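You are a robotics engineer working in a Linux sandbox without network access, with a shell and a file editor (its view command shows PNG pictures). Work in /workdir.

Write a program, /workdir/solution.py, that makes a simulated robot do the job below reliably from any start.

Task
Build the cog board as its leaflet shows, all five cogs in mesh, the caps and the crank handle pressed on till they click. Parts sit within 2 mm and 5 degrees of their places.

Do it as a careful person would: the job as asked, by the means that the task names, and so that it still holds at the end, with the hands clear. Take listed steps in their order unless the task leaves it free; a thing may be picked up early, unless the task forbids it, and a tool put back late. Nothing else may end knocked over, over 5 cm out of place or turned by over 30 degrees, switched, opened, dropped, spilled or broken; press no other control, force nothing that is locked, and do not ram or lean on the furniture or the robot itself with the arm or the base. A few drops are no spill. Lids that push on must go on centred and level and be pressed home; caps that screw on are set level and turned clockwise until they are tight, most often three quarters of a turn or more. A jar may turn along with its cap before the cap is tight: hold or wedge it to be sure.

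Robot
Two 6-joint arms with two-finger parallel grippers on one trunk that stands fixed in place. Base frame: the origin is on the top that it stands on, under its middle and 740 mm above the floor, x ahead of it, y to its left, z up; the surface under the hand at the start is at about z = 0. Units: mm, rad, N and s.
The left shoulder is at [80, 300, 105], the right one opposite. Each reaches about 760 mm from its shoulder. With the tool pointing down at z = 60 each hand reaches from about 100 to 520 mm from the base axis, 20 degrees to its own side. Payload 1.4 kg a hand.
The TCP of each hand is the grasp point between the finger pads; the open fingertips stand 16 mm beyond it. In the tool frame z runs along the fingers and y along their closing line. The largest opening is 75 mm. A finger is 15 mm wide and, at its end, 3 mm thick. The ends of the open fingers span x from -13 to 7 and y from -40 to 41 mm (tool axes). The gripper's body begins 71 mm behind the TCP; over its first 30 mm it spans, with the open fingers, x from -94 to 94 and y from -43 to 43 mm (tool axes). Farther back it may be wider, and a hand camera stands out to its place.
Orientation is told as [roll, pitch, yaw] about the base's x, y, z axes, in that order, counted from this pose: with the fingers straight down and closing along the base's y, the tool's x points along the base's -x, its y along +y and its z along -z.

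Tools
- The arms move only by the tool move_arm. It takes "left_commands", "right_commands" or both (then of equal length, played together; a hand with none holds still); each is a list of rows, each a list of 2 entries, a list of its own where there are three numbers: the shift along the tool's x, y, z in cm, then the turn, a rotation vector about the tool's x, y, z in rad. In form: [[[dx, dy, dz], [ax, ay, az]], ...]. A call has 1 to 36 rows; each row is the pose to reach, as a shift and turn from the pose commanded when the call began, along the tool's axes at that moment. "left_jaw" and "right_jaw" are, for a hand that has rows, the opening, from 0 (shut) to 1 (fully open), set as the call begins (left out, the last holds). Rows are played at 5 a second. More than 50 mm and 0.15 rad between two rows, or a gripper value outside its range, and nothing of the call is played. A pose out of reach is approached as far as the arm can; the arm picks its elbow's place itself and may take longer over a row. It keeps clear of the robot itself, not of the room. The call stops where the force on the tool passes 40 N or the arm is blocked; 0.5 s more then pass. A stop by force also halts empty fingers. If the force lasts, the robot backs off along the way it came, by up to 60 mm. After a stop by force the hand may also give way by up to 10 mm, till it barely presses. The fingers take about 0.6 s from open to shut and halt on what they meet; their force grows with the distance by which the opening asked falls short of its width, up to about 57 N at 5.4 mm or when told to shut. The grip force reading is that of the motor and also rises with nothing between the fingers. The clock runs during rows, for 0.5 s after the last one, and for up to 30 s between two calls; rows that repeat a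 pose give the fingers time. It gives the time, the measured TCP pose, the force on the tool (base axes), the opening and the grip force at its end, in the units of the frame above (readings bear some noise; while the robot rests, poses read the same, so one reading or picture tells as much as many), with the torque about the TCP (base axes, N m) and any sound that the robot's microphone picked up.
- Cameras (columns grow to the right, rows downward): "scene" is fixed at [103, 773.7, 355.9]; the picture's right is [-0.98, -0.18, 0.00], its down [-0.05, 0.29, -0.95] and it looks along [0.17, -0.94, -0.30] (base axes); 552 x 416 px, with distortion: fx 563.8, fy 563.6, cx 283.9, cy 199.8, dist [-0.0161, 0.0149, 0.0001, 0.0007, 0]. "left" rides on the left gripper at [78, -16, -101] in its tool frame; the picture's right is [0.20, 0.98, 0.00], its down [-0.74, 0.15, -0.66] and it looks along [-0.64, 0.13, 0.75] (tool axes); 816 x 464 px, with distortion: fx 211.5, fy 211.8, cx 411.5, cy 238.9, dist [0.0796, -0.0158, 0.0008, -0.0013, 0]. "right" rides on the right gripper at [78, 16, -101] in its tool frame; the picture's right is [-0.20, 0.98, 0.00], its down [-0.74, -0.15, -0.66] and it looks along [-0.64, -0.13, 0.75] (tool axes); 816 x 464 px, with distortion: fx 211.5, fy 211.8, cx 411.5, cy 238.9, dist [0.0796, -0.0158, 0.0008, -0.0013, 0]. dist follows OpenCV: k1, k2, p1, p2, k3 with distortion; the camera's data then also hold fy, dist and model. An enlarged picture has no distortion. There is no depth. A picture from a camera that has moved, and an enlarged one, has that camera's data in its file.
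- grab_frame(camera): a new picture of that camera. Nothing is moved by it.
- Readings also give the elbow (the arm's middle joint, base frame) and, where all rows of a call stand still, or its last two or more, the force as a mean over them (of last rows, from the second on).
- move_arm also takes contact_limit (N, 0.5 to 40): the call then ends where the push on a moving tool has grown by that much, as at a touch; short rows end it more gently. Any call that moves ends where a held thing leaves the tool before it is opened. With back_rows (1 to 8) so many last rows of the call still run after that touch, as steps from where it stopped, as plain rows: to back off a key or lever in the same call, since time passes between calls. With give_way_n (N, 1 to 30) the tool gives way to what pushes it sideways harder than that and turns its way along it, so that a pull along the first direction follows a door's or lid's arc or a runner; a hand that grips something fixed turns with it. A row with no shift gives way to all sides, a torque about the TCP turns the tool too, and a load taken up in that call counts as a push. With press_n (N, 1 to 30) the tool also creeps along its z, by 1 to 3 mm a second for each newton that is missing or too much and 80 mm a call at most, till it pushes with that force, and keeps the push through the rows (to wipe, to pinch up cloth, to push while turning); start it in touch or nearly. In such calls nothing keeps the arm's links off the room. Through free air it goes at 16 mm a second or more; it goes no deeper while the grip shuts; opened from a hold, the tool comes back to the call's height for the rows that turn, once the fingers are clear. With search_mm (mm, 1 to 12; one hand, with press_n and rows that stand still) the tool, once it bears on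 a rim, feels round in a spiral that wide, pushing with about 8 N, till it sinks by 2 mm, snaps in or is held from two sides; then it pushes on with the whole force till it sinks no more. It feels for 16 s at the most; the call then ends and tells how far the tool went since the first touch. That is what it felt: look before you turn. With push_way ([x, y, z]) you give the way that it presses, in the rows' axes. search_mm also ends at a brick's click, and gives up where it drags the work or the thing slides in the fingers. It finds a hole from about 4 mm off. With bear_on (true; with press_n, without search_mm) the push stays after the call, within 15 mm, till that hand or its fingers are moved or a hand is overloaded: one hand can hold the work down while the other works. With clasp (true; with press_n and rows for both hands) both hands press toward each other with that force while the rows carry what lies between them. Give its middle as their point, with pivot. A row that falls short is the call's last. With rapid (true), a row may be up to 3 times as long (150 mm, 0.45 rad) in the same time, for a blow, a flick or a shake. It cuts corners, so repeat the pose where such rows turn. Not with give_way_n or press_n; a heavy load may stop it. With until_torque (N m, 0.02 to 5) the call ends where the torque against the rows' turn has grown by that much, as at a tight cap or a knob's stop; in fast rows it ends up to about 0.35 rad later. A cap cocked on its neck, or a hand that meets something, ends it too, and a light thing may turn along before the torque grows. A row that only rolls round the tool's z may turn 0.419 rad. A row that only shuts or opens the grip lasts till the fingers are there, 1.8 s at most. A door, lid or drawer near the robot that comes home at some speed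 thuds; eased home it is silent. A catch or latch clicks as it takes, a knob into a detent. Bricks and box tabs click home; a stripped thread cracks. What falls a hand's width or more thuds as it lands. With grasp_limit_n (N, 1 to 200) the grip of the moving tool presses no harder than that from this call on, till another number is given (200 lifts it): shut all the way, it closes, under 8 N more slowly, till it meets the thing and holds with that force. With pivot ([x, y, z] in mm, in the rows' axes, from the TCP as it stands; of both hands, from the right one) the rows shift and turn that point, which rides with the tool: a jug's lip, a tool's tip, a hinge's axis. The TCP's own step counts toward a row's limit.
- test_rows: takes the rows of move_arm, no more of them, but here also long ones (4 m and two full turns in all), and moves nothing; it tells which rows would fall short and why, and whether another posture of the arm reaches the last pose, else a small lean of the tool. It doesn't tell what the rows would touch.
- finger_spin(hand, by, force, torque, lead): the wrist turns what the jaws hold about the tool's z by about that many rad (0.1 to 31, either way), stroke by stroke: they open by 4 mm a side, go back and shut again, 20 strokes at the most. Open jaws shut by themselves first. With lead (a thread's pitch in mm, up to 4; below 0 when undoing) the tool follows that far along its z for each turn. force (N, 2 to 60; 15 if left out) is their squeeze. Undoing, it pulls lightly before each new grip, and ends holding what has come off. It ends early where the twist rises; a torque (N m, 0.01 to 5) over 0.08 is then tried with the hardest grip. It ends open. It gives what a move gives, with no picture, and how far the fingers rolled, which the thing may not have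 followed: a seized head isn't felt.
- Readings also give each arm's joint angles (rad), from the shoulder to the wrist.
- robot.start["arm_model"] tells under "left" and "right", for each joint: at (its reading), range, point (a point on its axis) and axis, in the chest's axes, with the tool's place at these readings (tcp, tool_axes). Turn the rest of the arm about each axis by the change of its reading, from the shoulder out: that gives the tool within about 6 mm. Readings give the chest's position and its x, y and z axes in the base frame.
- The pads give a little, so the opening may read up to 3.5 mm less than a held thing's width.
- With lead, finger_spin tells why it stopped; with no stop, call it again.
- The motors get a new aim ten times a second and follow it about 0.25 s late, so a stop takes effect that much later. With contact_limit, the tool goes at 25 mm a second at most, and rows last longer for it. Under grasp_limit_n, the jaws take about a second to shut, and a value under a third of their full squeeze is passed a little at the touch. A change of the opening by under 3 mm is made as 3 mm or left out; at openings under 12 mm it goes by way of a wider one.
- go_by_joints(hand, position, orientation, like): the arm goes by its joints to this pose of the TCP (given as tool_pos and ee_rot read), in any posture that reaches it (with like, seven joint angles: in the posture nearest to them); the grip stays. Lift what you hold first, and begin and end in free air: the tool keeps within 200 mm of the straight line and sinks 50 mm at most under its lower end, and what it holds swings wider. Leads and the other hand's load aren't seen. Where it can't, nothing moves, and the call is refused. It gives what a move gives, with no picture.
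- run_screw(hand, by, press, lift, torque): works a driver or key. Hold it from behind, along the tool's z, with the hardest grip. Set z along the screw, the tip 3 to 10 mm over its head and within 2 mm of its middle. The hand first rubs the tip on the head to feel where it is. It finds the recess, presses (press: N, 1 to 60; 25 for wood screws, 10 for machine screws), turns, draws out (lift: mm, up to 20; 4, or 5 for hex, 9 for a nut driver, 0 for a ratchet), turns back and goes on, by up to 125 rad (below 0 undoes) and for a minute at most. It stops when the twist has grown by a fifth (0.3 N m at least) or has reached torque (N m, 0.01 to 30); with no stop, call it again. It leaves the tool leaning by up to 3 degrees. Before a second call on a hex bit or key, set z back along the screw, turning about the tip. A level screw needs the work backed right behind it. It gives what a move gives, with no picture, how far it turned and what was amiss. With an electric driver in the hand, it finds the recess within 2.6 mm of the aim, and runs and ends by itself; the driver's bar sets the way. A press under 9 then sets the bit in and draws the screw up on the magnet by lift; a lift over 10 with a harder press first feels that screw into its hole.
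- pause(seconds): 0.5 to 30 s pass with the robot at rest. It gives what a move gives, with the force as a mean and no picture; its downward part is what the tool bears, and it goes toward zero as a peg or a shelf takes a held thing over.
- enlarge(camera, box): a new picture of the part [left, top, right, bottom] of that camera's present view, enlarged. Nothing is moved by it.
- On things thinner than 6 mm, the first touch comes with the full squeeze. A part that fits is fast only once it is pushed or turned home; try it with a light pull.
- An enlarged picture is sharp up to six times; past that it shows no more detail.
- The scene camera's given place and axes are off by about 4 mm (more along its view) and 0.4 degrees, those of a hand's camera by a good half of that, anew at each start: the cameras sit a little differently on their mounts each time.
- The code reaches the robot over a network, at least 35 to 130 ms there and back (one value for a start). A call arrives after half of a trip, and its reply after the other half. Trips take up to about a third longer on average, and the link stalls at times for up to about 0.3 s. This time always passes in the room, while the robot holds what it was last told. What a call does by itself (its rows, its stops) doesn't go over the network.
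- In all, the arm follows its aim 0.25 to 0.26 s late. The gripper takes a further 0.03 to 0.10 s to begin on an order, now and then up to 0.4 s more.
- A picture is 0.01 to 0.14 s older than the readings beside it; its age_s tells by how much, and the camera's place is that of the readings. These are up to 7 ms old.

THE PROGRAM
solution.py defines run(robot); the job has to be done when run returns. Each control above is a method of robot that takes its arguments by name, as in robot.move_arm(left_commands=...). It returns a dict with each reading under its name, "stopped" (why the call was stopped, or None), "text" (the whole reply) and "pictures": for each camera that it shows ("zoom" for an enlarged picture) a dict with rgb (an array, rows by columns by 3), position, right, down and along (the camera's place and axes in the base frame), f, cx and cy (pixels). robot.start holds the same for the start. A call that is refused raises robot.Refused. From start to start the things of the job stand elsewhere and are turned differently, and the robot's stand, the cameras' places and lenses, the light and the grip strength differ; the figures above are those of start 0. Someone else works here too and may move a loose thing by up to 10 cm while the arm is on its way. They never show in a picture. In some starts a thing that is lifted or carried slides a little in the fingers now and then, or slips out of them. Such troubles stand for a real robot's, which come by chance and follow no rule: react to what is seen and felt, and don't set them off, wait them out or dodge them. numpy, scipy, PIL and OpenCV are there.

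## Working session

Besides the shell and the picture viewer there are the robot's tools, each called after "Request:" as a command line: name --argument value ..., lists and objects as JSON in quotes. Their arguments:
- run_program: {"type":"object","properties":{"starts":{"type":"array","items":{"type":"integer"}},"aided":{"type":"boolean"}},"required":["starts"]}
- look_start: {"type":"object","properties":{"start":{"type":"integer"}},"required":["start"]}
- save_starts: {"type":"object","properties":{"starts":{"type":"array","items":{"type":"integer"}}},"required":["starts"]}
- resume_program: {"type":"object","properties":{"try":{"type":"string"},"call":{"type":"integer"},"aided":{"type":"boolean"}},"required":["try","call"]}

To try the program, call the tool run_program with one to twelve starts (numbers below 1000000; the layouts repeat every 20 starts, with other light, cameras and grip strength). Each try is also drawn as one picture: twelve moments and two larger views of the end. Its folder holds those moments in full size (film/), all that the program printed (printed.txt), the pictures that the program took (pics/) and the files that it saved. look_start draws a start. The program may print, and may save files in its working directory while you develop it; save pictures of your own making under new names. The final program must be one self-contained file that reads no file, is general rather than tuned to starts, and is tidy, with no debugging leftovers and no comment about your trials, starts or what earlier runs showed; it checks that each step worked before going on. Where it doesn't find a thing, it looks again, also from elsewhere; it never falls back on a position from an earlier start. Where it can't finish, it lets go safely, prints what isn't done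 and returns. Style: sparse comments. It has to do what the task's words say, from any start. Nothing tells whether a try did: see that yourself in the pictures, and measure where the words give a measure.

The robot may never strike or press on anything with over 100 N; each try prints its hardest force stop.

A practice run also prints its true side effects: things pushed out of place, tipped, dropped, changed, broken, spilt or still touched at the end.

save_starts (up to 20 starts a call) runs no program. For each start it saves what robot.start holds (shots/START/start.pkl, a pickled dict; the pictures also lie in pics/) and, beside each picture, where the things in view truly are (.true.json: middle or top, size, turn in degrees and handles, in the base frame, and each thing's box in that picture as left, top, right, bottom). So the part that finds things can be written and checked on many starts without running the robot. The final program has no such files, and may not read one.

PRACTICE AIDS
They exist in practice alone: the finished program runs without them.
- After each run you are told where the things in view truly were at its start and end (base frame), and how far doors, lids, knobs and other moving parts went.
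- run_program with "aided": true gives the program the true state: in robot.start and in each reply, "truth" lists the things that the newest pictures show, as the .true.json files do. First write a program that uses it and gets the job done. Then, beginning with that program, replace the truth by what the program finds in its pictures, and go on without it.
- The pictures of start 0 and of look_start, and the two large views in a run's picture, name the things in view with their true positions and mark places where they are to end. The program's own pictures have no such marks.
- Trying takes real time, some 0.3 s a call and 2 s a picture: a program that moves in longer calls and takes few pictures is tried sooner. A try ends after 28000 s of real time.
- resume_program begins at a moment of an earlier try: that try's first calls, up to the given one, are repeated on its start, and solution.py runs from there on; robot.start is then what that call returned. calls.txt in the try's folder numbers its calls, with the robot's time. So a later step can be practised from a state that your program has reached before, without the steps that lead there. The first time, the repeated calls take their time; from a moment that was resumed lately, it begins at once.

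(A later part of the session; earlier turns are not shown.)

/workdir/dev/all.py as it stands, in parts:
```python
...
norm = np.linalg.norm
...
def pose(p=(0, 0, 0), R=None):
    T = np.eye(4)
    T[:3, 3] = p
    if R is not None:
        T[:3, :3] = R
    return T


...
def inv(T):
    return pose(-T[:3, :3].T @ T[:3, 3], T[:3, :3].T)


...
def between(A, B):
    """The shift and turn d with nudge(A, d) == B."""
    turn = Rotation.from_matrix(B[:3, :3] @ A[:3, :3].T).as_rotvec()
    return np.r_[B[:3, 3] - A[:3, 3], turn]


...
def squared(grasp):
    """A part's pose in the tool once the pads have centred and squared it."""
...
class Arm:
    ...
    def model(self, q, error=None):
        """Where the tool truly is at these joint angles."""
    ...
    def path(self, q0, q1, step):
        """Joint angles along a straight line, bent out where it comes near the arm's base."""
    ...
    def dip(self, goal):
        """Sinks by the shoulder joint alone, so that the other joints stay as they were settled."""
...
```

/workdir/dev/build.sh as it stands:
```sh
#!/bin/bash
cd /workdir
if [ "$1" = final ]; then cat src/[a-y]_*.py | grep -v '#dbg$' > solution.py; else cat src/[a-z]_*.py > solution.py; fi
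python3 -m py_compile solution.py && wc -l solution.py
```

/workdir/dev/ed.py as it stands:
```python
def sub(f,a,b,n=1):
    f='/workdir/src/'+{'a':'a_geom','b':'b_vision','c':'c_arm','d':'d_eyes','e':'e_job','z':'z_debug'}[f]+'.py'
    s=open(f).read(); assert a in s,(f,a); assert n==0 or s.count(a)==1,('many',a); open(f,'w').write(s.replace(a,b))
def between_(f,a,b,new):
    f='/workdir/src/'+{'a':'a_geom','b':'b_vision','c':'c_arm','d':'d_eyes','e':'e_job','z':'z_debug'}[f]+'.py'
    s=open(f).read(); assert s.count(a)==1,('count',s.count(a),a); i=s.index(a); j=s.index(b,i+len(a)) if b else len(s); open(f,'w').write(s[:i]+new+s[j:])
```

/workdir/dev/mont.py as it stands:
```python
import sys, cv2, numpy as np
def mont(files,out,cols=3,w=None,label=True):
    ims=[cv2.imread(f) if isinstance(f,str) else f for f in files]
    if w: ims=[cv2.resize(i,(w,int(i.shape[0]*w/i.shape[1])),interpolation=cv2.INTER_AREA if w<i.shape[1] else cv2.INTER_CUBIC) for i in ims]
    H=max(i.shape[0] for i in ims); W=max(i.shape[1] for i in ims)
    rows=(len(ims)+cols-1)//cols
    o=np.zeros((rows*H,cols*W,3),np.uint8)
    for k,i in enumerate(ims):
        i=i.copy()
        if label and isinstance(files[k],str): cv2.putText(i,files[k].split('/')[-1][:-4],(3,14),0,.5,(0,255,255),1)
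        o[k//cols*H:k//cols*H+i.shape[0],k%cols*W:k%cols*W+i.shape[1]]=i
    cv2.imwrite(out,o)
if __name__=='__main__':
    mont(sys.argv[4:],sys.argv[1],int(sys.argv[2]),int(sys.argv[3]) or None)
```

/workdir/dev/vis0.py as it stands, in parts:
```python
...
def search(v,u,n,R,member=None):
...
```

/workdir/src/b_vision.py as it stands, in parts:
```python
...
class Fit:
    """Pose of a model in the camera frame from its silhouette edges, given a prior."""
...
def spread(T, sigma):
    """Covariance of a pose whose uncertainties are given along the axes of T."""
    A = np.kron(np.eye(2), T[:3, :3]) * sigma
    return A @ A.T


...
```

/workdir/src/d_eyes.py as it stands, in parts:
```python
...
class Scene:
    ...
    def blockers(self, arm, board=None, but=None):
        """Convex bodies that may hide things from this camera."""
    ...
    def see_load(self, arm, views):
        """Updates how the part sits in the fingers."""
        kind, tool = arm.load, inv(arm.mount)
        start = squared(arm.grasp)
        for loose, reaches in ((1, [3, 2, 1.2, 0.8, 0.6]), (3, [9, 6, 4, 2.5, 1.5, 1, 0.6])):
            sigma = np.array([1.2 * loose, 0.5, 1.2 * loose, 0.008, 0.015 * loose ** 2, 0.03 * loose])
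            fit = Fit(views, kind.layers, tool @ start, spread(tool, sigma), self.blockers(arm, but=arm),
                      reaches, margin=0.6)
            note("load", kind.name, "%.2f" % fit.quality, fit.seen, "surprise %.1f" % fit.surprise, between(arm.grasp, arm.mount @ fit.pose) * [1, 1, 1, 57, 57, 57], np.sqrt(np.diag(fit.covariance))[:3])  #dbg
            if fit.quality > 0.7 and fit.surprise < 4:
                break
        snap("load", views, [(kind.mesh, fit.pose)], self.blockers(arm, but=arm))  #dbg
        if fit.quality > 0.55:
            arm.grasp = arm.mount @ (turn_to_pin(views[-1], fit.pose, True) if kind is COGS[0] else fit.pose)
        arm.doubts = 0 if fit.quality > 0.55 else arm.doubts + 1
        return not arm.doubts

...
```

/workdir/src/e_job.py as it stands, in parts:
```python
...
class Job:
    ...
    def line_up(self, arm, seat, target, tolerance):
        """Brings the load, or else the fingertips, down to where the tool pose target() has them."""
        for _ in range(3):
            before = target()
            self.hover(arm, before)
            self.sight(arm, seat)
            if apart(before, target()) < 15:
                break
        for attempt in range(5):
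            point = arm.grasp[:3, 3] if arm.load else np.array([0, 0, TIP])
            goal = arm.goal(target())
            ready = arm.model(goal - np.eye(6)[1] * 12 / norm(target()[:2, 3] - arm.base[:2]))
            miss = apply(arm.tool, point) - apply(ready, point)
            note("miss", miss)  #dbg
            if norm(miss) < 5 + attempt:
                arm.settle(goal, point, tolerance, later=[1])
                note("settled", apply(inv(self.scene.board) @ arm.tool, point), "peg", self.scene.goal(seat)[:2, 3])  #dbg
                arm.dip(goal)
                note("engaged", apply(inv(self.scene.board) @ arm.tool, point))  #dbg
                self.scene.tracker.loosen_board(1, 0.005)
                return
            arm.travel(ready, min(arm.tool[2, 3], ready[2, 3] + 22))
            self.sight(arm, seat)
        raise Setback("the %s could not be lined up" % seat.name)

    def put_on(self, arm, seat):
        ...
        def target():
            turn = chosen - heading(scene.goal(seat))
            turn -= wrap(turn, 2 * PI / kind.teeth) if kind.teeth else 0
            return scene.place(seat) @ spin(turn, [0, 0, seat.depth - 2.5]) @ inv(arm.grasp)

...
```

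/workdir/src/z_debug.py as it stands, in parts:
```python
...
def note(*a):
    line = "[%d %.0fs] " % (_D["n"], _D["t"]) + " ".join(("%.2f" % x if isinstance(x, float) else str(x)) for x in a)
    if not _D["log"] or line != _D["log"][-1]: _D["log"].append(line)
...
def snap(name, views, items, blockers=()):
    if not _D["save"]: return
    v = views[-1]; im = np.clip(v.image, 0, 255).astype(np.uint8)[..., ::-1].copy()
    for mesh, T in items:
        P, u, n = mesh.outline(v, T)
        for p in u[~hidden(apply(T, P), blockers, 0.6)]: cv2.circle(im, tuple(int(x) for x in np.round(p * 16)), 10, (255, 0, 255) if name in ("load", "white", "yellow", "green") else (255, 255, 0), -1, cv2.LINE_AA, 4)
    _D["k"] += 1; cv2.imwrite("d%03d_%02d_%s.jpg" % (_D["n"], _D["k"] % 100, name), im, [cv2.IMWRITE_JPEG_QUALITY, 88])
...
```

```bash
cd /workdir; grep -c "missed its pin" runs/*/log.txt | grep -v ":0"; ls runs/*/log.txt | wc -l; grep "mount\|pegs" runs/028_start106/log.txt | cut -c1-170; cat > dev/caps.py <<'EOF'
import glob,re,sys,numpy as np
np.set_printoptions(precision=2,suppress=True,linewidth=200)
num=r'\[\s*([-\d.]+)\s+([-\d.]+)\s*([-\d.]*)\s*\]'
R=[]
for f in sorted(glob.glob('/workdir/runs/0*/log.txt')):
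    seat=None; cur=None
    for l in open(f):
        if '=====' in l: seat=l.split('===== ')[1].strip()
        if not seat or not(seat.startswith('cap') or seat=='handle'): continue
        if 'board left' in l: side='L'
        if 'board right' in l: side='R'
        if ' settled ' in l:
            a=re.findall(num,l.split('settled')[1]); cur=dict(run=f.split('/')[-2],seat=seat,side=side,peg=np.array(a[1][:2],float),n=0); R.append(cur)
        elif cur is not None and ' dipped ' in l: cur['n']+=1; cur['f']=float(re.findall(num,l.split('dipped')[1])[0][2])
        elif cur is not None and ' engaged ' in l:
            a=np.array(re.findall(num,l.split('engaged')[1])[0],float); cur['e']=a[:2]-cur['peg']; cur['z']=a[2]
        elif cur is not None and ' lower ' in l:
            a=np.array(re.findall(num,l.split('lower')[1])[0],float); cur['l']=a[:2]-cur['peg']; cur['lz']=a[2]
        elif cur is not None and 'missed its' in l: cur['miss']=1
R=[r for r in R if 'l' in r and 'e' in r]
for side in 'LR':
  for k in ('cap','handle'):
    S=[r for r in R if r['side']==side and r['seat'].startswith(k)]
    if not S: continue
    e=np.array([r['e'] for r in S]); l=np.array([r['l'] for r in S])
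    print(side,k,len(S),'engaged',e.mean(0),e.std(0),'lowered',l.mean(0),l.std(0),'miss',sum('miss' in r for r in S))
for r in R:
    if 'miss' in r or r['lz']>(53 if r['seat']!='handle' else 38): print(r['run'],r['seat'],r['side'],r['e'],r['z'],r['l'],r['lz'],r.get('miss'))
EOF
python3 dev/caps.py; cd runs/028_start106; python3 ../../dev/mont.py ../../dev/m.png 2 780 d393*load* d416*load* d435*load* d499*load*
```

```text
runs/017_start1/log.txt:1
runs/018_start13/log.txt:1
runs/021_start101/log.txt:1
runs/021_start103/log.txt:5
runs/028_start106/log.txt:3
67
[5 6s] mount left 0.95 [99] [ 1.14  5.09 -2.34  0.    0.   -0.  ]
[7 8s] mount left 0.98 [407] [ 1.44  5.14 -2.94  0.    0.    0.  ]
[14 18s] mount right 0.94 [92] [ 4.09 -0.06 -1.92  0.    0.   -0.  ]
[16 20s] mount right 0.99 [406] [ 4.31 -0.2  -2.23  0.   -0.   -0.  ]
[36 50s] pegs [  -9.09   90.92   19.52   37.16   -8.34  -11.36   23.88  -63.07   -4.57 -111.66] [60.89 55.95 60.93 56.3 ] [3 4 4 4 1]
[50 77s] pegs [  -9.11   90.72   19.56   37.06   -8.4   -11.33   23.72  -63.16   -4.05 -111.46] [60.84 55.88 60.97 55.72] [6 8 8 8 4]
L cap 174 engaged [-0.17  0.02] [0.49 0.57] lowered [-0.24 -0.1 ] [0.65 0.81] miss 4
L handle 11 engaged [ 0.39 -0.71] [1.1  0.94] lowered [-0.13 -1.02] [1.61 1.84] miss 6
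R cap 149 engaged [-0.17 -0.02] [0.4  0.55] lowered [-4.32  2.27] [27.04 26.38] miss 1
R handle 54 engaged [-0.11 -0.1 ] [0.3  0.39] lowered [-0.09 -0.03] [0.51 0.63] miss 0
017_start1 cap over the blue cog L [ 0.56 -0.98] 57.07 [ 0.47 -0.82] 56.85 1
017_start4 cap over the red cog L [ 0.1  -0.44] 55.29 [ 0.11 -0.2 ] 55.04 None
018_start13 cap over the green cog R [-2.5   5.97] 56.76 [-1.73  5.8 ] 56.96 1
021_start101 handle L [-0.07 -0.33] 43.22 [-0.45 -0.48] 42.68 1
021_start103 handle L [ 1.33 -1.04] 48.98 [ 0.93 -0.78] 48.34 1
021_start103 handle L [ 2.11 -1.5 ] 48.66 [ 2.3  -1.18] 47.69 1
021_start103 handle L [ 1.65 -1.91] 48.85 [ 0.98 -3.56] 47.87 1
021_start103 handle L [ 1.82 -0.87] 48.44 [ 2.08 -0.54] 47.99 1
021_start103 handle L [-0.56 -2.7 ] 48.74 [-3.53 -5.59] 42.54 1
026_start200 cap over the blue cog L [-0.19 -0.43] 54.83 [-0.51  0.32] 53.31 None
028_start106 cap over the red cog L [ 0.54 -1.19] 58.0 [ 0.59 -1.23] 57.99 1
028_start106 cap over the red cog L [ 0.42 -0.47] 57.92 [ 0.42 -0.47] 57.9 1
028_start106 cap over the blue cog L [ 0.27 -0.42] 57.97 [ 0.1  -0.15] 57.3 1
028_start107 cap over the red cog L [-0.44 -0.56] 56.39 [-0.4  -0.55] 56.38 None
```

View /workdir/dev/m.png

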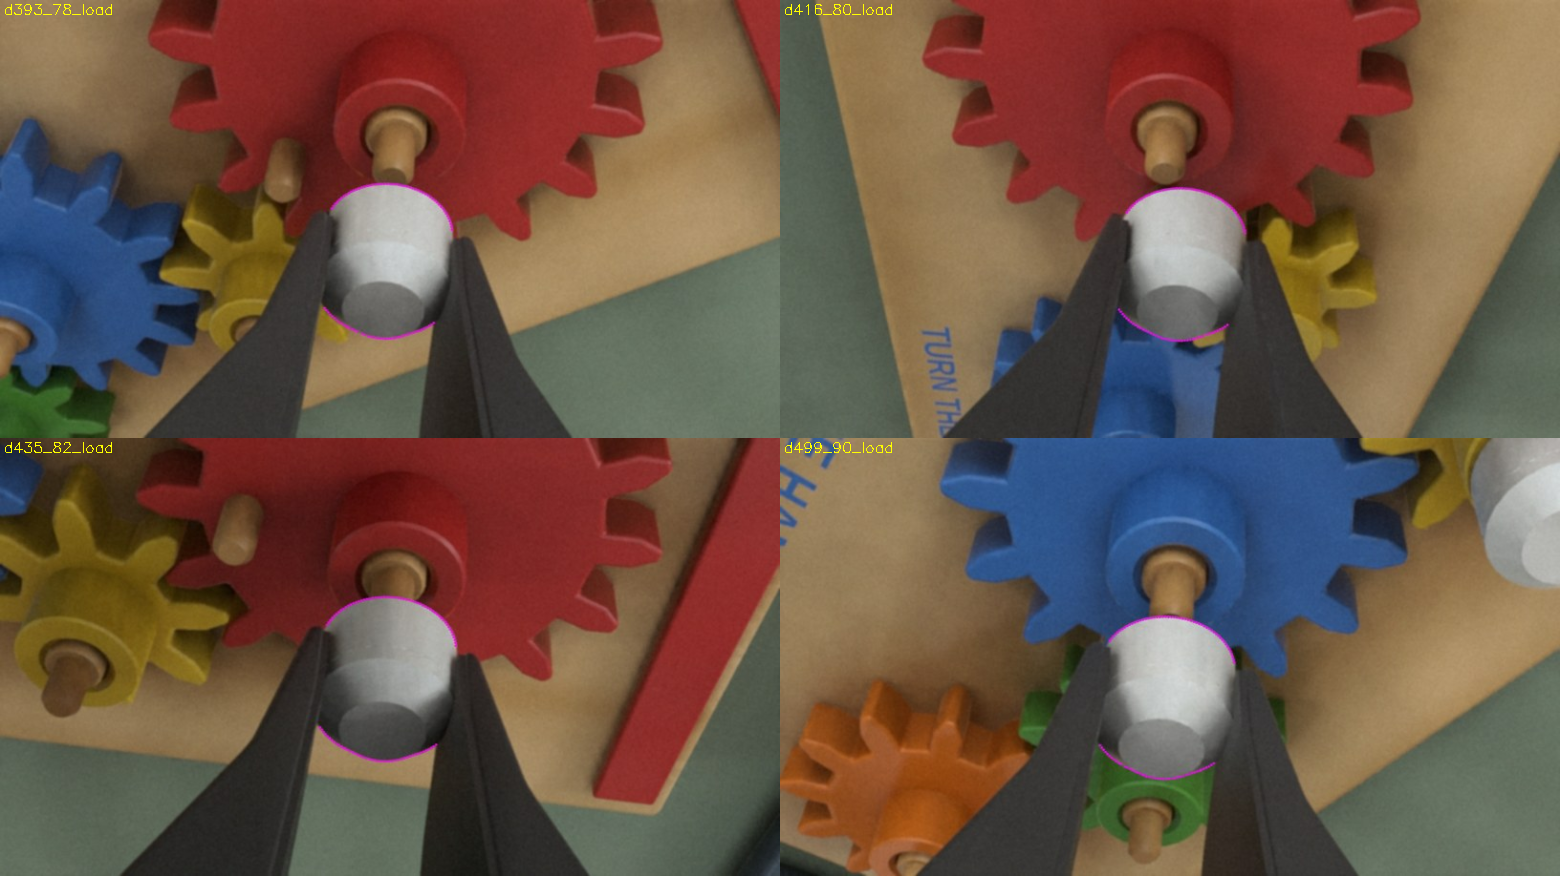

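```bash
cd /workdir; cat > dev/caps.py <<'EOF'
import glob,re,sys,numpy as np
np.set_printoptions(precision=2,suppress=True,linewidth=200)
num=r'\[\s*(-?[\d.]+)\s*(-?[\d.]+)\s*(-?[\d.]*)\s*\]'
R=[]
for f in sorted(glob.glob('/workdir/runs/0*/log.txt')):
    if len(sys.argv)>1 and not any('/'+a in f for a in sys.argv[1:]): continue
    seat=None; cur=None; W={}; 
    for l in open(f):
        if '=====' in l: seat=l.split('===== ')[1].strip(); cur=None
        m=re.search(r'measure (\w+) cog \S+ \[\d+\] (\[.*?\])',l)
        if m: last=np.array(re.findall(num,m[2])[0],float)
        m=re.search(r'seat (\w+) cog',l)
        if m: W[m[1]]=last[:2]
        if not seat or not(seat.startswith('cap') or seat=='handle'): continue
        if 'board left' in l: side='L'
        if 'board right' in l: side='R'
        if 'SETBACK' in l and cur is not None:
            cur['miss']='missed' in l; cur=None
        if ' settled ' in l:
            a=re.findall(num,l.split('settled')[1]); 
            w=W['red' if seat=='handle' else seat.split()[3]]; d=w-[60,300 if side=='L' else -300]; d/=np.linalg.norm(d)
            A=np.array([d,[-d[1],d[0]]]); peg=np.array(a[1][:2],float)
            loc=lambda s:np.r_[A@(np.array(s[:2],float)-peg),float(s[2])]
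            cur=dict(run=f.split('/')[-2],seat=seat,side=side,s=loc(a[0]),n=0,f=0); R.append(cur)
        elif cur is not None and ' dipped ' in l: cur['n']+=1; cur['f']=float(re.findall(num,l.split('dipped')[1])[0][2])
        elif cur is not None and ' engaged ' in l: cur['e']=loc(re.findall(num,l.split('engaged')[1])[0])
        elif cur is not None and ' lower ' in l: cur['l']=loc(re.findall(num,l.split('lower')[1])[0])
        elif cur is not None and ' press ' in l and 'snap' in l: cur['p']=loc(re.findall(num,l.split('press')[1])[0])
R=[r for r in R if 'l' in r and 'e' in r and np.abs(r['l'][:2]).max()<4 and r['run'][:3] not in('020','021','023')]
for r in R:
    top=57.6 if r['seat']!='handle' else 43.6
    t=np.clip((r['s'][2]-top)/(r['s'][2]-r['e'][2]),0,1.2); r['c']=r['s']+(r['e']-r['s'])*t
for side in 'LR':
  for k in ('cap','handle'):
    S=[r for r in R if r['side']==side and r['seat'].startswith(k)]
    if len(S)<3: continue
    print(side,k,len(S))
    for key in 'scelp':
        a=np.array([r[key] for r in S if key in r]); print('   ',key,a.mean(0),a.std(0))
S=[r for r in R if r['seat']!='handle']
c=np.array([r['c'] for r in S]); f=np.array([r['f'] for r in S]); z=np.array([r['e'][2] for r in S])
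for ax in (0,1):
  for lo,hi in ((-3,-.6),(-.6,-.2),(-.2,.2),(.2,.6),(.6,1),(1,3)):
    k=(c[:,ax]>lo)&(c[:,ax]<=hi); print(ax,lo,hi,k.sum(),'touch share %.2f'%(f[k]>1.8).mean() if k.any() else '')
for r in R:
    if r.get('miss') or r['f']>2.5: print(r['run'],r['seat'][-10:],r['side'],r['c'],r['e'],r['l'],r.get('p'),r['f'],r.get('miss'))
EOF
python3 dev/caps.py
```

```text
L cap 148
    s [ 1.37 -0.12 64.97] [0.64 0.18 2.46]
    c [ 0.38 -0.12 57.58] [0.44 0.25 0.18]
    e [-0.08 -0.12 53.81] [0.67 0.33 2.1 ]
    l [-0.03 -0.25 50.43] [0.92 0.47 1.61]
    p [-0.49 -0.38 47.58] [1.04 0.64 1.13]
L handle 3
    s [ 3.47 -1.   53.15] [0.62 0.03 0.58]
    c [ 0.56 -0.27 43.6 ] [0.41 0.15 0.  ]
    e [-0.28 -0.06 40.75] [0.3  0.15 0.92]
    l [-0.4  -0.35 34.45] [0.25 0.38 0.37]
    p [-0.79 -1.04 31.5 ] [0.38 0.78 0.53]
R cap 125
    s [ 1.77  0.09 65.93] [0.47 0.17 1.64]
    c [ 0.44  0.04 57.6 ] [0.33 0.18 0.  ]
    e [-0.19  0.02 53.85] [0.4 0.2 1.5]
    l [ 0.03  0.05 50.27] [0.55 0.29 0.63]
    p [-0.26 -0.03 48.11] [0.62 0.47 0.55]
R handle 51
    s [ 1.5   0.02 50.04] [0.69 0.26 2.27]
    c [ 0.44  0.02 43.6 ] [0.32 0.25 0.  ]
    e [-0.1   0.03 40.32] [0.37 0.3  1.75]
    l [-0.03  0.06 34.8 ] [0.67 0.47 1.12]
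    p [-1.62 -0.   30.81] [1.24 0.84 1.2 ]
0 -3 -0.6 3 touch share 0.00
0 -0.6 -0.2 10 touch share 0.00
0 -0.2 0.2 72 touch share 0.03
0 0.2 0.6 105 touch share 0.07
0 0.6 1 69 touch share 0.03
0 1 3 14 touch share 0.21
1 -3 -0.6 6 touch share 0.17
1 -0.6 -0.2 43 touch share 0.14
1 -0.2 0.2 189 touch share 0.04
1 0.2 0.6 34 touch share 0.00
1 0.6 1 1 touch share 0.00
1 1 3 0 
017_start1 e blue cog L [ 1.16 -0.02 57.6 ] [ 1.13 -0.02 57.07] [ 0.95 -0.01 56.85] None 6.1 True
019_start62 e blue cog L [-0.02 -0.62 57.6 ] [-0.99 -1.05 49.46] [-0.18 -1.79 49.51] [-2.3  -2.58 46.23] 2.6 None
019_start63 e blue cog L [ 1.33 -0.15 57.6 ] [ 1.35 -0.15 57.7 ] [-1.48  0.1  49.95] [-1.32 -0.54 48.05] 6.4 None
027_start212 e blue cog L [ 0.63  0.04 57.6 ] [ 0.73  0.26 50.05] [ 1.71 -0.05 50.13] [ 0.51 -0.07 47.92] 4.2 None
027_start214 yellow cog L [ 0.66 -0.12 57.6 ] [ 0.14 -0.07 50.81] [ 0.3  -0.07 51.04] [ 0.38 -0.08 48.65] 2.8 None
028_start106 he red cog L [ 1.21 -0.44 57.6 ] [ 1.24 -0.42 58.  ] [ 1.3  -0.41 57.99] None 6.6 True
028_start106 he red cog L [ 0.59 -0.   57.6 ] [ 0.63 -0.01 57.92] [ 0.63 -0.01 57.9 ] None 4.5 True
028_start106 e blue cog L [ 0.47 -0.   57.6 ] [ 0.5  -0.   57.97] [ 0.18  0.   57.3 ] None 3.0 True
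028_start107 he red cog L [ 0.55 -0.59 57.6 ] [ 0.35 -0.62 56.39] [ 0.36 -0.58 56.38] [-2.33 -0.54 46.86] 5.7 None
028_start107 e blue cog L [ 0.18 -0.02 57.6 ] [-0.27  0.02 54.38] [-1.75 -0.67 47.92] [-3.05 -1.11 45.38] 2.7 None
```

```bash
cd /workdir; cat > /tmp/e7.py <<'EOF'
import sys; sys.path.insert(0,'/workdir/dev')
from ed import *
sub('e','''            ready = arm.model(goal - np.eye(6)[1] * 12 / norm(target()[:2, 3] - arm.base[:2]))
''','''            sink = np.eye(6)[1] / norm(target()[:2, 3] - arm.base[:2])
            ready = arm.model(goal - 10 * sink)
''')
sub('e','arm.dip(goal)','arm.dip(goal + 2.2 * sink)')
sub('e','seat.depth - 2.5]','seat.depth - 0.3]')
between_('d','''        kind, tool = arm.load, inv(arm.mount)
''','''        snap("load"''','''        kind, tool, fits = arm.load, inv(arm.mount), []
        tries = [(1, np.eye(3), [3, 2, 1.2, 0.8, 0.6])] + [(3, R, [9, 6, 4, 2.5, 1.5, 1, 0.6]) for R in kind.upright[::3]]
        for loose, R, reaches in tries:
            sigma = np.array([1.2 * loose, 0.5, 1.2 * loose, 0.008, 0.015 * loose ** 2, 0.03 * loose])
            fit = Fit(views, kind.layers, tool @ squared(arm.grasp) @ pose(R=R), spread(tool, sigma),
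                      self.blockers(arm, but=arm), reaches, margin=0.6)
            note("load", kind.name, "%.2f" % fit.quality, fit.seen, "surprise %.1f" % fit.surprise, between(arm.grasp, arm.mount @ fit.pose) * [1, 1, 1, 57, 57, 57], np.sqrt(np.diag(fit.covariance))[:3])  #dbg
            fits.append(fit)
            if fit.quality > 0.7 and fit.surprise < 4:
                break
        fit = max(fits[1:] or fits, key=lambda each: each.quality)
''')
sub('d','''        tries = [(1, np.eye(3), [3, 2, 1.2, 0.8, 0.6])] + [(3, R, [9, 6, 4, 2.5, 1.5, 1, 0.6]) for R in kind.upright[::3]]
        for loose, R, reaches in tries:
''','''        slid = [(3, R, [9, 6, 4, 2.5, 1.5, 1, 0.6]) for R in kind.upright[::3]]
        for loose, R, reaches in [(1, np.eye(3), [3, 2, 1.2, 0.8, 0.6])] + slid:
''')
EOF
python3 /tmp/e7.py; dev/build.sh; awk 'length > 120 && !/#dbg/ {print FILENAME": "FNR": "length": "$0}' src/[a-e]*.py; sed -n '/===== yellow/,/===== blue/p' runs/028_start106/log.txt | cut -c1-130 | grep "lower\|SETBACK\|TEST\|load\|spot\|seat y"
```

```text
1917 solution.py
[122 170s] load yellow cog 0.97 [192] surprise 0.4 [-0.25 -0.11  0.28 -0.04  0.02 -0.02] [0.05 0.08 0.23]
[125 173s] load yellow cog 0.96 [228] surprise 0.2 [ 0.05  0.07 -0.01 -0.    0.18 -0.02] [0.04 0.08 0.2 ]
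[130 179s] lower 47.6 0.00 [18.41 38.15 48.04] lean 0.1 [0.4 1.2 0.2]
[131 180s] lower 46.0 0.39 [19.11 37.5  44.69] lean 0.5 [ 1.6  2.3 -0.3]
[131 180s] TESTTWIST 0.39
[132 182s] lower 35.7 0.00 [19.25 37.26 33.52] lean 0.4 [2.3 3.4 0.8]
[133 183s] lower 24.5 0.00 [19.34 37.35 32.43] lean 0.6 [1.5 1.2 6.6]
[134 185s] lower 23.4 0.00 [19.25 37.05 31.81] lean 0.6 [-1.1 -0.6  6.6]
[135 186s] lower 22.8 0.00 [19.26 37.06 31.85] lean 0.6 [1.  1.5 9.8]
[136 188s] lower 22.8 0.07 [20.44 38.05 31.7 ] lean 0.8 [-1.6 -0.2  7.6]
[137 189s] lower 22.7 -0.14 [18.73 37.68 32.34] lean 0.7 [-2.6 -2.2  4.4]
[138 190s] lower 23.3 0.20 [19.55 38.38 32.39] lean 0.5 [0.8 0.7 8.7]
[139 192s] lower 23.4 -0.26 [18.48 37.94 32.42] lean 0.7 [-1.8 -1.1  5.2]
[139 192s] SETBACK the yellow cog does not go down its peg
[146 202s] load yellow cog 0.34 [197] surprise 0.6 [-0.42 -0.01  0.34 -0.07 -0.18 -0.54] [0.13 0.12 0.46]
[146 202s] load yellow cog 0.26 [225] surprise 3.2 [ 8.93  0.95 -3.2   0.01  3.04 -0.55] [0.11 0.13 0.58]
[146 202s] SETBACK the yellow cog cannot be made out in the fingers
[153 212s] load yellow cog 0.45 [191] surprise 1.0 [-0.38  0.17  0.12 -0.21 -0.54  0.64] [0.08 0.12 0.37]
[153 212s] load yellow cog 0.47 [211] surprise 2.5 [ 5.11  0.15 -2.75  0.01 -2.93 -9.85] [0.08 0.19 0.36]
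[153 212s] SETBACK the yellow cog cannot be made out in the fingers
[161 221s] spot [110.    80.     2.31] lean 0.00 slant 0.14
[163 230s] load yellow cog 0.28 [231] surprise 2.0 [-1.63 -0.14  1.62 -0.11 -0.19  0.42] [0.11 0.13 0.49]
[163 230s] load yellow cog 0.25 [192] surprise 4.1 [-0.73  0.49  2.28  0.08 27.26  9.36] [0.12 0.09 0.69]
[203 252s] load yellow cog 0.97 [186] surprise 1.2 [-1.36  0.02 -0.56 -0.06 -0.04  0.08] [0.05 0.07 0.24]
[206 255s] load yellow cog 0.97 [220] surprise 0.6 [-0.13 -0.13  0.15  0.29 -0.27  0.21] [0.05 0.06 0.21]
[216 266s] lower 44.9 0.00 [19.78 37.75 45.55] lean 0.3 [-0.1 -0.2  1.4]
[217 267s] lower 36.6 0.00 [20.09 37.97 35.43] lean 0.2 [-0.2 -0.8  0.5]
[218 268s] lower 26.4 0.00 [20.1  37.88 27.9 ] lean 0.1 [0.6 0.5 1.5]
[219 270s] lower 18.9 0.00 [20.23 37.94 21.18] lean 0.1 [-0.1 -0.4  6.9]
[224 275s] seat yellow cog [-0.25  0.17  0.23] lean 0.3 turn 0.0
```

Request:
run_program --starts '[106,226,241,246,253,257]'

```text
start 106: the program ran to its end; ended at 679 s after 533 calls; force stops 0; side effects: none; picture: runs/029_start106/film.png
truly, at the start (base frame, mm): cog board middle [290.0, -30.0, 29.0], turned -90.0 degrees; red cog middle [275.0, 250.0, 17.0], turned 142.0 degrees; yellow cog middle [261.0, -284.0, 17.0], turned -150.0 degrees; blue cog middle [405.0, 245.0, 17.0], turned 68.0 degrees; green cog middle [169.0, -355.0, 13.0], turned 138.0 degrees; orange cog middle [351.0, -288.0, 17.0], turned -2.0 degrees; white peg cap middle [250.0, 337.0, 13.0], turned -90.0 degrees; white peg cap middle [310.0, 337.0, 13.0], turned -90.0 degrees; white peg cap middle [370.0, 337.0, 13.0], turned -90.0 degrees; white peg cap middle [358.0, -378.0, 13.0], turned -86.0 degrees; white peg cap middle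 [434.0, -277.0, 13.0], turned -86.0 degrees; purple crank handle middle [440.0, -367.0, 27.0], turned -86.0 degrees; big cog tray middle [340.0, 275.0, 6.0], turned -90.0 degrees; small cog tray middle [349.0, -328.0, 6.0], turned -86.0 degrees; cog board leaflet middle [600.0, 78.0, 133.0], turned -88.0 degrees
truly, at the end (base frame, mm): cog board middle [290.0, -30.0, 29.0], turned -90.0 degrees; red cog middle [281.0, 61.0, 34.0], turned -84.0 degrees; yellow cog middle [309.0, 7.0, 34.0], turned -136.0 degrees; blue cog middle [282.0, -41.0, 34.0], turned 34.0 degrees; green cog middle [315.0, -93.0, 34.0], turned -98.0 degrees; orange cog middle [286.0, -141.0, 34.0], turned 87.0 degrees; white peg cap middle [310.0, 7.0, 57.0], turned -111.0 degrees; white peg cap middle [281.0, 61.0, 57.0], turned -106.0 degrees; white peg cap middle [282.0, -41.0, 57.0], turned -107.0 degrees; white peg cap middle [286.0, -141.0, 57.0], turned 3.0 degrees; white peg cap middle [314.0, -93.0, 57.0], turned -20.0 degrees; purple crank handle middle [284.0, 34.0, 56.0], turned -4.0 degrees; small cog tray middle [349.0, -328.0, 6.0], turned -86.0 degrees; big cog tray middle [340.0, 275.0, 6.0], turned -90.0 degrees
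scenario {'twist': {'0': 0.2, '1': 0.39, '2': 0.22, '3': -0.31, '4': 0.26}}
the yellow cog does not go down its peg
the green cog does not go down its peg
the orange cog does not go down its peg
the cap over the red cog missed its pin
the cap over the red cog missed its pin
The cog board is built.
calls 533 cpu 25

start 226: the program ran to its end; ended at 473 s after 367 calls; force stops 0; side effects: none; picture: runs/029_start226/film.png
truly, at the start (base frame, mm): cog board middle [290.0, -30.0, 29.0], turned -90.0 degrees; red cog middle [275.0, 250.0, 17.0], turned 142.0 degrees; yellow cog middle [261.0, -284.0, 17.0], turned -150.0 degrees; blue cog middle [405.0, 245.0, 17.0], turned 68.0 degrees; green cog middle [169.0, -355.0, 13.0], turned 138.0 degrees; orange cog middle [351.0, -288.0, 17.0], turned -2.0 degrees; white peg cap middle [250.0, 337.0, 13.0], turned -90.0 degrees; white peg cap middle [310.0, 337.0, 13.0], turned -90.0 degrees; white peg cap middle [370.0, 337.0, 13.0], turned -90.0 degrees; white peg cap middle [358.0, -378.0, 13.0], turned -86.0 degrees; white peg cap middle [434.0, -277.0, 13.0], turned -86.0 degrees; purple crank handle middle [440.0, -367.0, 27.0], turned -86.0 degrees; big cog tray middle [340.0, 275.0, 6.0], turned -90.0 degrees; small cog tray middle [349.0, -328.0, 6.0], turned -86.0 degrees; cog board leaflet middle [600.0, 78.0, 133.0], turned -88.0 degrees
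truly, at the end (base frame, mm): cog board middle [290.0, -30.0, 29.0], turned -90.0 degrees; red cog middle [281.0, 61.0, 34.0], turned -90.0 degrees; yellow cog middle [309.0, 7.0, 34.0], turned -28.0 degrees; blue cog middle [282.0, -41.0, 34.0], turned 20.0 degrees; green cog middle [314.0, -93.0, 34.0], turned -42.0 degrees; orange cog middle [286.0, -142.0, 34.0], turned 41.0 degrees; white peg cap middle [282.0, -41.0, 57.0], turned -159.0 degrees; white peg cap middle [310.0, 7.0, 57.0], turned -149.0 degrees; white peg cap middle [281.0, 61.0, 57.0], turned -138.0 degrees; white peg cap middle [286.0, -142.0, 57.0], turned -37.0 degrees; purple crank handle middle [280.0, 34.0, 56.0], turned -13.0 degrees; small cog tray middle [349.0, -328.0, 6.0], turned -86.0 degrees; big cog tray middle [340.0, 275.0, 6.0], turned -90.0 degrees
The cog board is built.
calls 367 cpu 20

start 241: the program ran to its end; ended at 437 s after 356 calls; force stops 0; side effects: none; picture: runs/029_start241/film.png
truly, at the start (base frame, mm): cog board middle [240.0, 20.0, 29.0], turned -90.0 degrees; red cog middle [225.0, 300.0, 17.0], turned 142.0 degrees; yellow cog middle [205.0, -265.0, 17.0], turned -146.0 degrees; blue cog middle [355.0, 295.0, 17.0], turned 68.0 degrees; green cog middle [222.0, -353.0, 17.0], turned -72.0 degrees; orange cog middle [296.0, -263.0, 17.0], turned 2.0 degrees; white peg cap middle [200.0, 387.0, 13.0], turned -90.0 degrees; white peg cap middle [260.0, 387.0, 13.0], turned -90.0 degrees; white peg cap middle [320.0, 387.0, 13.0], turned -90.0 degrees; white peg cap middle [308.0, -352.0, 13.0], turned -82.0 degrees; white peg cap middle [377.0, -247.0, 13.0], turned -82.0 degrees; purple crank handle middle [389.0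, -336.0, 27.0], turned -82.0 degrees; small cog tray middle [296.0, -303.0, 6.0], turned -82.0 degrees; big cog tray middle [290.0, 325.0, 6.0], turned -90.0 degrees; cog board leaflet middle [552.0, 176.0, 133.0], turned -88.0 degrees
truly, at the end (base frame, mm): cog board middle [240.0, 20.0, 29.0], turned -90.0 degrees; red cog middle [230.0, 111.0, 34.0], turned -91.0 degrees; yellow cog middle [259.0, 57.0, 34.0], turned -28.0 degrees; blue cog middle [231.0, 9.0, 34.0], turned 21.0 degrees; green cog middle [264.0, -43.0, 34.0], turned 65.0 degrees; orange cog middle [235.0, -92.0, 34.0], turned 41.0 degrees; white peg cap middle [232.0, 9.0, 57.0], turned 171.0 degrees; white peg cap middle [231.0, 111.0, 57.0], turned -168.0 degrees; white peg cap middle [260.0, 57.0, 57.0], turned -162.0 degrees; white peg cap middle [236.0, -92.0, 57.0], turned -27.0 degrees; white peg cap middle [264.0, -43.0, 57.0], turned -104.0 degrees; purple crank handle middle [230.0, 85.0, 56.0], turned 9.0 degrees; big cog tray middle [290.0, 325.0, 6.0], turned -90.0 degrees; small cog tray middle [296.0, -303.0, 6.0], turned -82.0 degrees; cog board leaflet middle [552.0, 176.0, 133.0], turned -88.0 degrees
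The cog board is built.
calls 356 cpu 17

start 246: the program ran to its end; ended at 446 s after 349 calls; force stops 0; side effects: none; picture: runs/029_start246/film.png
truly, at the start (base frame, mm): cog board middle [290.0, -30.0, 29.0], turned -90.0 degrees; red cog middle [275.0, 250.0, 17.0], turned 142.0 degrees; yellow cog middle [261.0, -284.0, 17.0], turned -150.0 degrees; blue cog middle [405.0, 245.0, 17.0], turned 68.0 degrees; green cog middle [169.0, -355.0, 13.0], turned 138.0 degrees; orange cog middle [351.0, -288.0, 17.0], turned -2.0 degrees; white peg cap middle [250.0, 337.0, 13.0], turned -90.0 degrees; white peg cap middle [310.0, 337.0, 13.0], turned -90.0 degrees; white peg cap middle [370.0, 337.0, 13.0], turned -90.0 degrees; white peg cap middle [358.0, -378.0, 13.0], turned -86.0 degrees; white peg cap middle [434.0, -277.0, 13.0], turned -86.0 degrees; purple crank handle middle [440.0, -367.0, 27.0], turned -86.0 degrees; big cog tray middle [340.0, 275.0, 6.0], turned -90.0 degrees; small cog tray middle [349.0, -328.0, 6.0], turned -86.0 degrees; cog board leaflet middle [600.0, 78.0, 133.0], turned -88.0 degrees
truly, at the end (base frame, mm): cog board middle [290.0, -30.0, 29.0], turned -90.0 degrees; red cog middle [281.0, 61.0, 34.0], turned -91.0 degrees; yellow cog middle [309.0, 7.0, 34.0], turned -29.0 degrees; blue cog middle [282.0, -41.0, 34.0], turned 21.0 degrees; green cog middle [313.0, -93.0, 34.0], turned -79.0 degrees; orange cog middle [285.0, -142.0, 34.0], turned 41.0 degrees; white peg cap middle [281.0, 61.0, 57.0], turned -151.0 degrees; white peg cap middle [310.0, 7.0, 57.0], turned -151.0 degrees; white peg cap middle [282.0, -41.0, 57.0], turned -151.0 degrees; white peg cap middle [286.0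, -142.0, 57.0], turned -39.0 degrees; white peg cap middle [314.0, -93.0, 57.0], turned -46.0 degrees; purple crank handle middle [280.0, 34.0, 56.0], turned -5.0 degrees; small cog tray middle [349.0, -328.0, 6.0], turned -86.0 degrees; big cog tray middle [340.0, 275.0, 6.0], turned -90.0 degrees
The cog board is built.
calls 349 cpu 20

start 253: the program ran to its end; ended at 440 s after 354 calls; force stops 0; side effects: none; picture: runs/029_start253/film.png
truly, at the start (base frame, mm): cog board middle [290.0, -30.0, 29.0], turned -90.0 degrees; red cog middle [275.0, 250.0, 17.0], turned 142.0 degrees; yellow cog middle [188.0, -309.0, 13.0], turned -108.0 degrees; blue cog middle [405.0, 245.0, 17.0], turned 68.0 degrees; green cog middle [271.0, -352.0, 17.0], turned -80.0 degrees; orange cog middle [356.0, -272.0, 17.0], turned -6.0 degrees; white peg cap middle [250.0, 337.0, 13.0], turned -90.0 degrees; white peg cap middle [310.0, 337.0, 13.0], turned -90.0 degrees; white peg cap middle [370.0, 337.0, 13.0], turned -90.0 degrees; white peg cap middle [356.0, -362.0, 13.0], turned -90.0 degrees; white peg cap middle [439.0, -268.0, 13.0], turned -90.0 degrees; purple crank handle middle [439.0, -358.0, 27.0], turned -90.0 degrees; big cog tray middle [340.0, 275.0, 6.0], turned -90.0 degrees; small cog tray middle [351.0, -312.0, 6.0], turned -90.0 degrees; cog board leaflet middle [599.0, 82.0, 133.0], turned -92.0 degrees
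truly, at the end (base frame, mm): cog board middle [290.0, -30.0, 29.0], turned -90.0 degrees; red cog middle [281.0, 61.0, 34.0], turned -91.0 degrees; yellow cog middle [309.0, 7.0, 34.0], turned 17.0 degrees; blue cog middle [281.0, -41.0, 34.0], turned 20.0 degrees; green cog middle [314.0, -93.0, 34.0], turned 30.0 degrees; orange cog middle [286.0, -141.0, 34.0], turned 40.0 degrees; white peg cap middle [310.0, 7.0, 57.0], turned -150.0 degrees; white peg cap middle [282.0, -41.0, 57.0], turned -162.0 degrees; white peg cap middle [281.0, 61.0, 57.0], turned -139.0 degrees; white peg cap middle [286.0, -142.0, 57.0], turned -40.0 degrees; white peg cap middle [314.0, -93.0, 57.0], turned -52.0 degrees; purple crank handle middle [280.0, 34.0, 56.0], turned -9.0 degrees; small cog tray middle [351.0, -312.0, 6.0], turned -90.0 degrees; big cog tray middle [340.0, 275.0, 6.0], turned -90.0 degrees
The cog board is built.
calls 354 cpu 20

start 257: the program ran to its end; ended at 440 s after 360 calls; force stops 0; side effects: none; picture: runs/029_start257/film.png
truly, at the start (base frame, mm): cog board middle [290.0, 20.0, 29.0], turned -90.0 degrees; red cog middle [275.0, 300.0, 17.0], turned 142.0 degrees; blue cog middle [405.0, 295.0, 17.0], turned 68.0 degrees; green cog middle [265.0, -318.0, 17.0], turned -16.0 degrees; orange cog middle [378.0, -250.0, 17.0], turned -14.0 degrees; white peg cap middle [250.0, 387.0, 13.0], turned -90.0 degrees; white peg cap middle [310.0, 387.0, 13.0], turned -90.0 degrees; white peg cap middle [370.0, 387.0, 13.0], turned -90.0 degrees; white peg cap middle [366.0, -339.0, 13.0], turned -98.0 degrees; white peg cap middle [461.0, -256.0, 13.0], turned -98.0 degrees; purple crank handle middle [449.0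, -346.0, 27.0], turned -98.0 degrees; small cog tray middle [368.0, -289.0, 6.0], turned -98.0 degrees; big cog tray middle [340.0, 325.0, 6.0], turned -90.0 degrees; cog board leaflet middle [608.0, 125.0, 133.0], turned -91.0 degrees
truly, at the end (base frame, mm): cog board middle [290.0, 20.0, 29.0], turned -90.0 degrees; red cog middle [281.0, 111.0, 34.0], turned -90.0 degrees; yellow cog middle [310.0, 57.0, 34.0], turned -119.0 degrees; blue cog middle [282.0, 8.0, 34.0], turned 21.0 degrees; green cog middle [314.0, -43.0, 34.0], turned 102.0 degrees; orange cog middle [286.0, -91.0, 34.0], turned 12.0 degrees; white peg cap middle [281.0, 111.0, 57.0], turned -159.0 degrees; white peg cap middle [310.0, 57.0, 57.0], turned -151.0 degrees; white peg cap middle [282.0, 9.0, 57.0], turned -161.0 degrees; white peg cap middle [286.0, -92.0, 57.0], turned -60.0 degrees; white peg cap middle [314.0, -43.0, 57.0], turned -58.0 degrees; purple crank handle middle [281.0, 84.0, 56.0], turned -14.0 degrees; big cog tray middle [340.0, 325.0, 6.0], turned -90.0 degrees; small cog tray middle [368.0, -289.0, 6.0], turned -98.0 degrees
truly, parts that move: posting box door turns from 0 (shut) to 110 (open) degrees: 0 at the start, 0 to 0 on the way, 0 at the end
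The cog board is built.
calls 360 cpu 18
```

```bash
cd /workdir; python3 dev/caps.py 029; sed -n '/===== cap over the red/,/===== cap over the green/p' runs/029_start106/log.txt | cut -c1-150 | grep -v "press\|REPLY\|measure\|dipped"
```

```text
L cap 20
    s [ 1.   -0.03 65.76] [0.29 0.21 1.81]
    c [ 0.18  0.03 57.6 ] [0.37 0.36 0.  ]
    e [-0.13  0.05 54.39] [0.51 0.38 1.8 ]
    l [ 0.02 -0.03 50.65] [0.69 0.48 2.24]
    p [ 0.04 -0.22 48.38] [0.9  0.59 0.5 ]
R cap 12
    s [ 1.34  0.03 66.72] [0.26 0.21 1.35]
    c [ 0.21 -0.04 57.6 ] [0.23 0.3  0.  ]
    e [-0.25 -0.07 54.09] [0.35 0.34 1.43]
    l [-0.04 -0.12 50.04] [0.46 0.37 0.48]
    p [-0.13 -0.07 48.13] [0.42 0.33 0.49]
R handle 6
    s [ 0.76 -0.04 49.44] [0.35 0.07 1.59]
    c [ 0.07  0.05 43.6 ] [0.36 0.22 0.  ]
    e [-0.24  0.03 40.86] [0.36 0.3  1.74]
    l [-0.1   0.12 34.53] [0.47 0.43 0.82]
    p [-2.02 -0.53 30.23] [0.79 0.74 1.01]
0 -3 -0.6 1 touch share 0.00
0 -0.6 -0.2 3 touch share 0.00
0 -0.2 0.2 12 touch share 0.00
0 0.2 0.6 13 touch share 0.08
0 0.6 1 3 touch share 0.33
0 1 3 0 
1 -3 -0.6 2 touch share 0.50
1 -0.6 -0.2 4 touch share 0.00
1 -0.2 0.2 20 touch share 0.00
1 0.2 0.6 4 touch share 0.00
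1 0.6 1 1 touch share 0.00
1 1 3 1 touch share 1.00
029_start106 he red cog L [ 0.77 -0.71 57.6 ] [ 0.77 -0.71 57.61] [ 0.51 -0.91 57.16] None 6.3 True
029_start106 he red cog L [ 0.37  1.07 57.6 ] [ 0.4   1.04 58.1 ] [ 0.58  0.76 57.31] None 4.7 True
[301 396s] ===== cap over the red cog
[301 396s] route cap 1.3 left 15 0.15 [312.85 339.35   2.  ]
[314 412s] grip cap 18.30 [ 0.27 -0.19 18.4 ]
[317 418s] load cap 0.92 [71] surprise 0.7 [-0.29 -0.04  0.8  -0.01 -0.11  0.09] [0.09 0.1  0.43]
[317 418s] board left True [399 269  77] [401 277  86] doubt 1.6 surprise 0.8 [0.03 0.06 0.08]
[317 418s] miss [-2.13 -4.26 21.16]
[320 420s] load cap 0.95 [90] surprise 0.2 [-0.06  0.04  0.02  0.01 -0.13 -0.  ] [0.08 0.08 0.37]
[320 420s] board left True [362 170  28] [364 170  29] doubt 1.0 surprise 1.8 [0.04 0.06 0.08]
[320 420s] miss [ 0.6  -1.23 -1.05]
[324 424s] settled [-8.5  89.72 65.84] peg [-9.13 90.73]
[328 429s] engaged [-9.12 89.68 57.61]
[329 431s] lower 49.3 0.00 [-9.45 89.74 57.16] lean 0.2 [ 2.  -1.  10.3]
[331 433s] SETBACK the cap over the red cog missed its pin
[338 441s] load cap 0.93 [71] surprise 0.3 [ 0.18 -0.03 -0.31  0.   -0.12 -0.01] [0.09 0.09 0.42]
[338 441s] board left True [506 148  25] [509 148  27] doubt 2.3 surprise 1.3 [0.03 0.08 0.06]
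[338 441s] miss [ 2.67 -1.72 21.16]
[341 444s] load cap 0.93 [89] surprise 0.2 [-0.03 -0.02  0.01 -0.02 -0.04  0.18] [0.08 0.08 0.38]
[341 444s] board left True [468 165  33] [471 168  34] doubt 1.1 surprise 1.6 [0.03 0.07 0.05]
[341 444s] miss [ 1.75 -4.42  0.08]
[353 454s] settled [-8.23 90.94 64.92] peg [-9.17 91.04]
[357 460s] engaged [-8.14 91.46 58.1 ]
[358 461s] lower 49.3 0.00 [-8.22 91.13 57.31] lean 0.1 [-0.4 -2.5  9. ]
[360 463s] SETBACK the cap over the red cog missed its pin
[367 472s] load cap 0.93 [71] surprise 0.3 [-0.17  0.07  0.32  0.06  0.07  0.04] [0.09 0.09 0.41]
[367 472s] board left True [535 313  83] [542 348  90] doubt 2.3 surprise 0.8 [0.04 0.04 0.07]
[367 472s] miss [-0.85  1.65 19.15]
[370 474s] load cap 0.95 [94] surprise 0.1 [-0.04  0.    0.05 -0.02 -0.01  0.13] [0.08 0.08 0.36]
[370 474s] board left True [489 282  70] [495 361  76] doubt 1.0 surprise 1.6 [0.04 0.04 0.08]
[370 474s] miss [-0.77  1.47 -1.76]
[372 476s] settled [-7.99 90.14 65.44] peg [-9.17 90.94]
[374 479s] engaged [-8.99 91.54 52.75]
[375 480s] lower 49.3 0.00 [-8.9  91.53 49.42] lean 0.2 [ 2.  -2.   0.9]
[381 488s] ===== cap over the yellow cog
[382 488s] route cap 1.6 left 15 0.15 [251.52 339.24   2.  ]
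[392 499s] grip cap 18.30 [ 0.9  -0.07 19.12]
[395 504s] load cap 0.94 [72] surprise 0.7 [-0.45  0.06  0.72 -0.01 -0.15 -0.  ] [0.09 0.09 0.42]
[395 504s] board left True [494 187  64] [501 189  75] doubt 2.3 surprise 0.6 [0.05 0.03 0.07]
[395 504s] miss [-0.97 -2.26 21.04]
[398 506s] load cap 0.95 [96] surprise 0.3 [ 0.08 -0.05 -0.1  -0.02 -0.24  0.04] [0.08 0.08 0.35]
[398 506s] board left True [458 136  20] [465 145  34] doubt 1.0 surprise 2.6 [0.09 0.04 0.06]
[398 506s] miss [ 0.43 -0.53 -2.25]
[401 509s] settled [19.92 36.49 64.76] peg [19.46 36.93]
[403 512s] engaged [19.35 36.87 54.44]
[404 513s] lower 49.3 0.00 [19.15 36.26 51.11] lean 0.3 [ 0.9 -0.6  0.5]
[410 521s] ===== cap over the blue cog
[410 521s] route cap 2.0 left 0 0.15 [374.09 339.09   2.  ]
[418 531s] grip cap 18.90 [ 1.03 -0.22 20.08]
[421 536s] load cap 0.94 [79] surprise 0.3 [ 0.25 -0.02  0.16 -0.01  0.   -0.01] [0.08 0.09 0.4 ]
[421 536s] board left True [507 128  65] [514 136  74] doubt 2.3 surprise 0.6 [0.05 0.03 0.06]
[421 536s] miss [-4.8  -0.6  21.63]
[424 538s] load cap 0.95 [104] surprise 0.2 [-0.01  0.01 -0.01 -0.03 -0.16  0.06] [0.07 0.08 0.34]
[424 538s] board left True [504 153  47] [510 153  52] doubt 1.0 surprise 1.5 [0.06 0.03 0.05]
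[424 538s] miss [-0.52  1.13 -3.93]
[428 542s] settled [ -8.14 -12.28  62.7 ] peg [ -8.51 -11.52]
[431 546s] engaged [ -9.12 -11.32  52.78]
[432 547s] lower 49.3 0.00 [ -9.69 -11.8   49.15] lean 0.1 [ 1.4 -2.6  1.2]
[438 555s] ===== cap over the green cog
```

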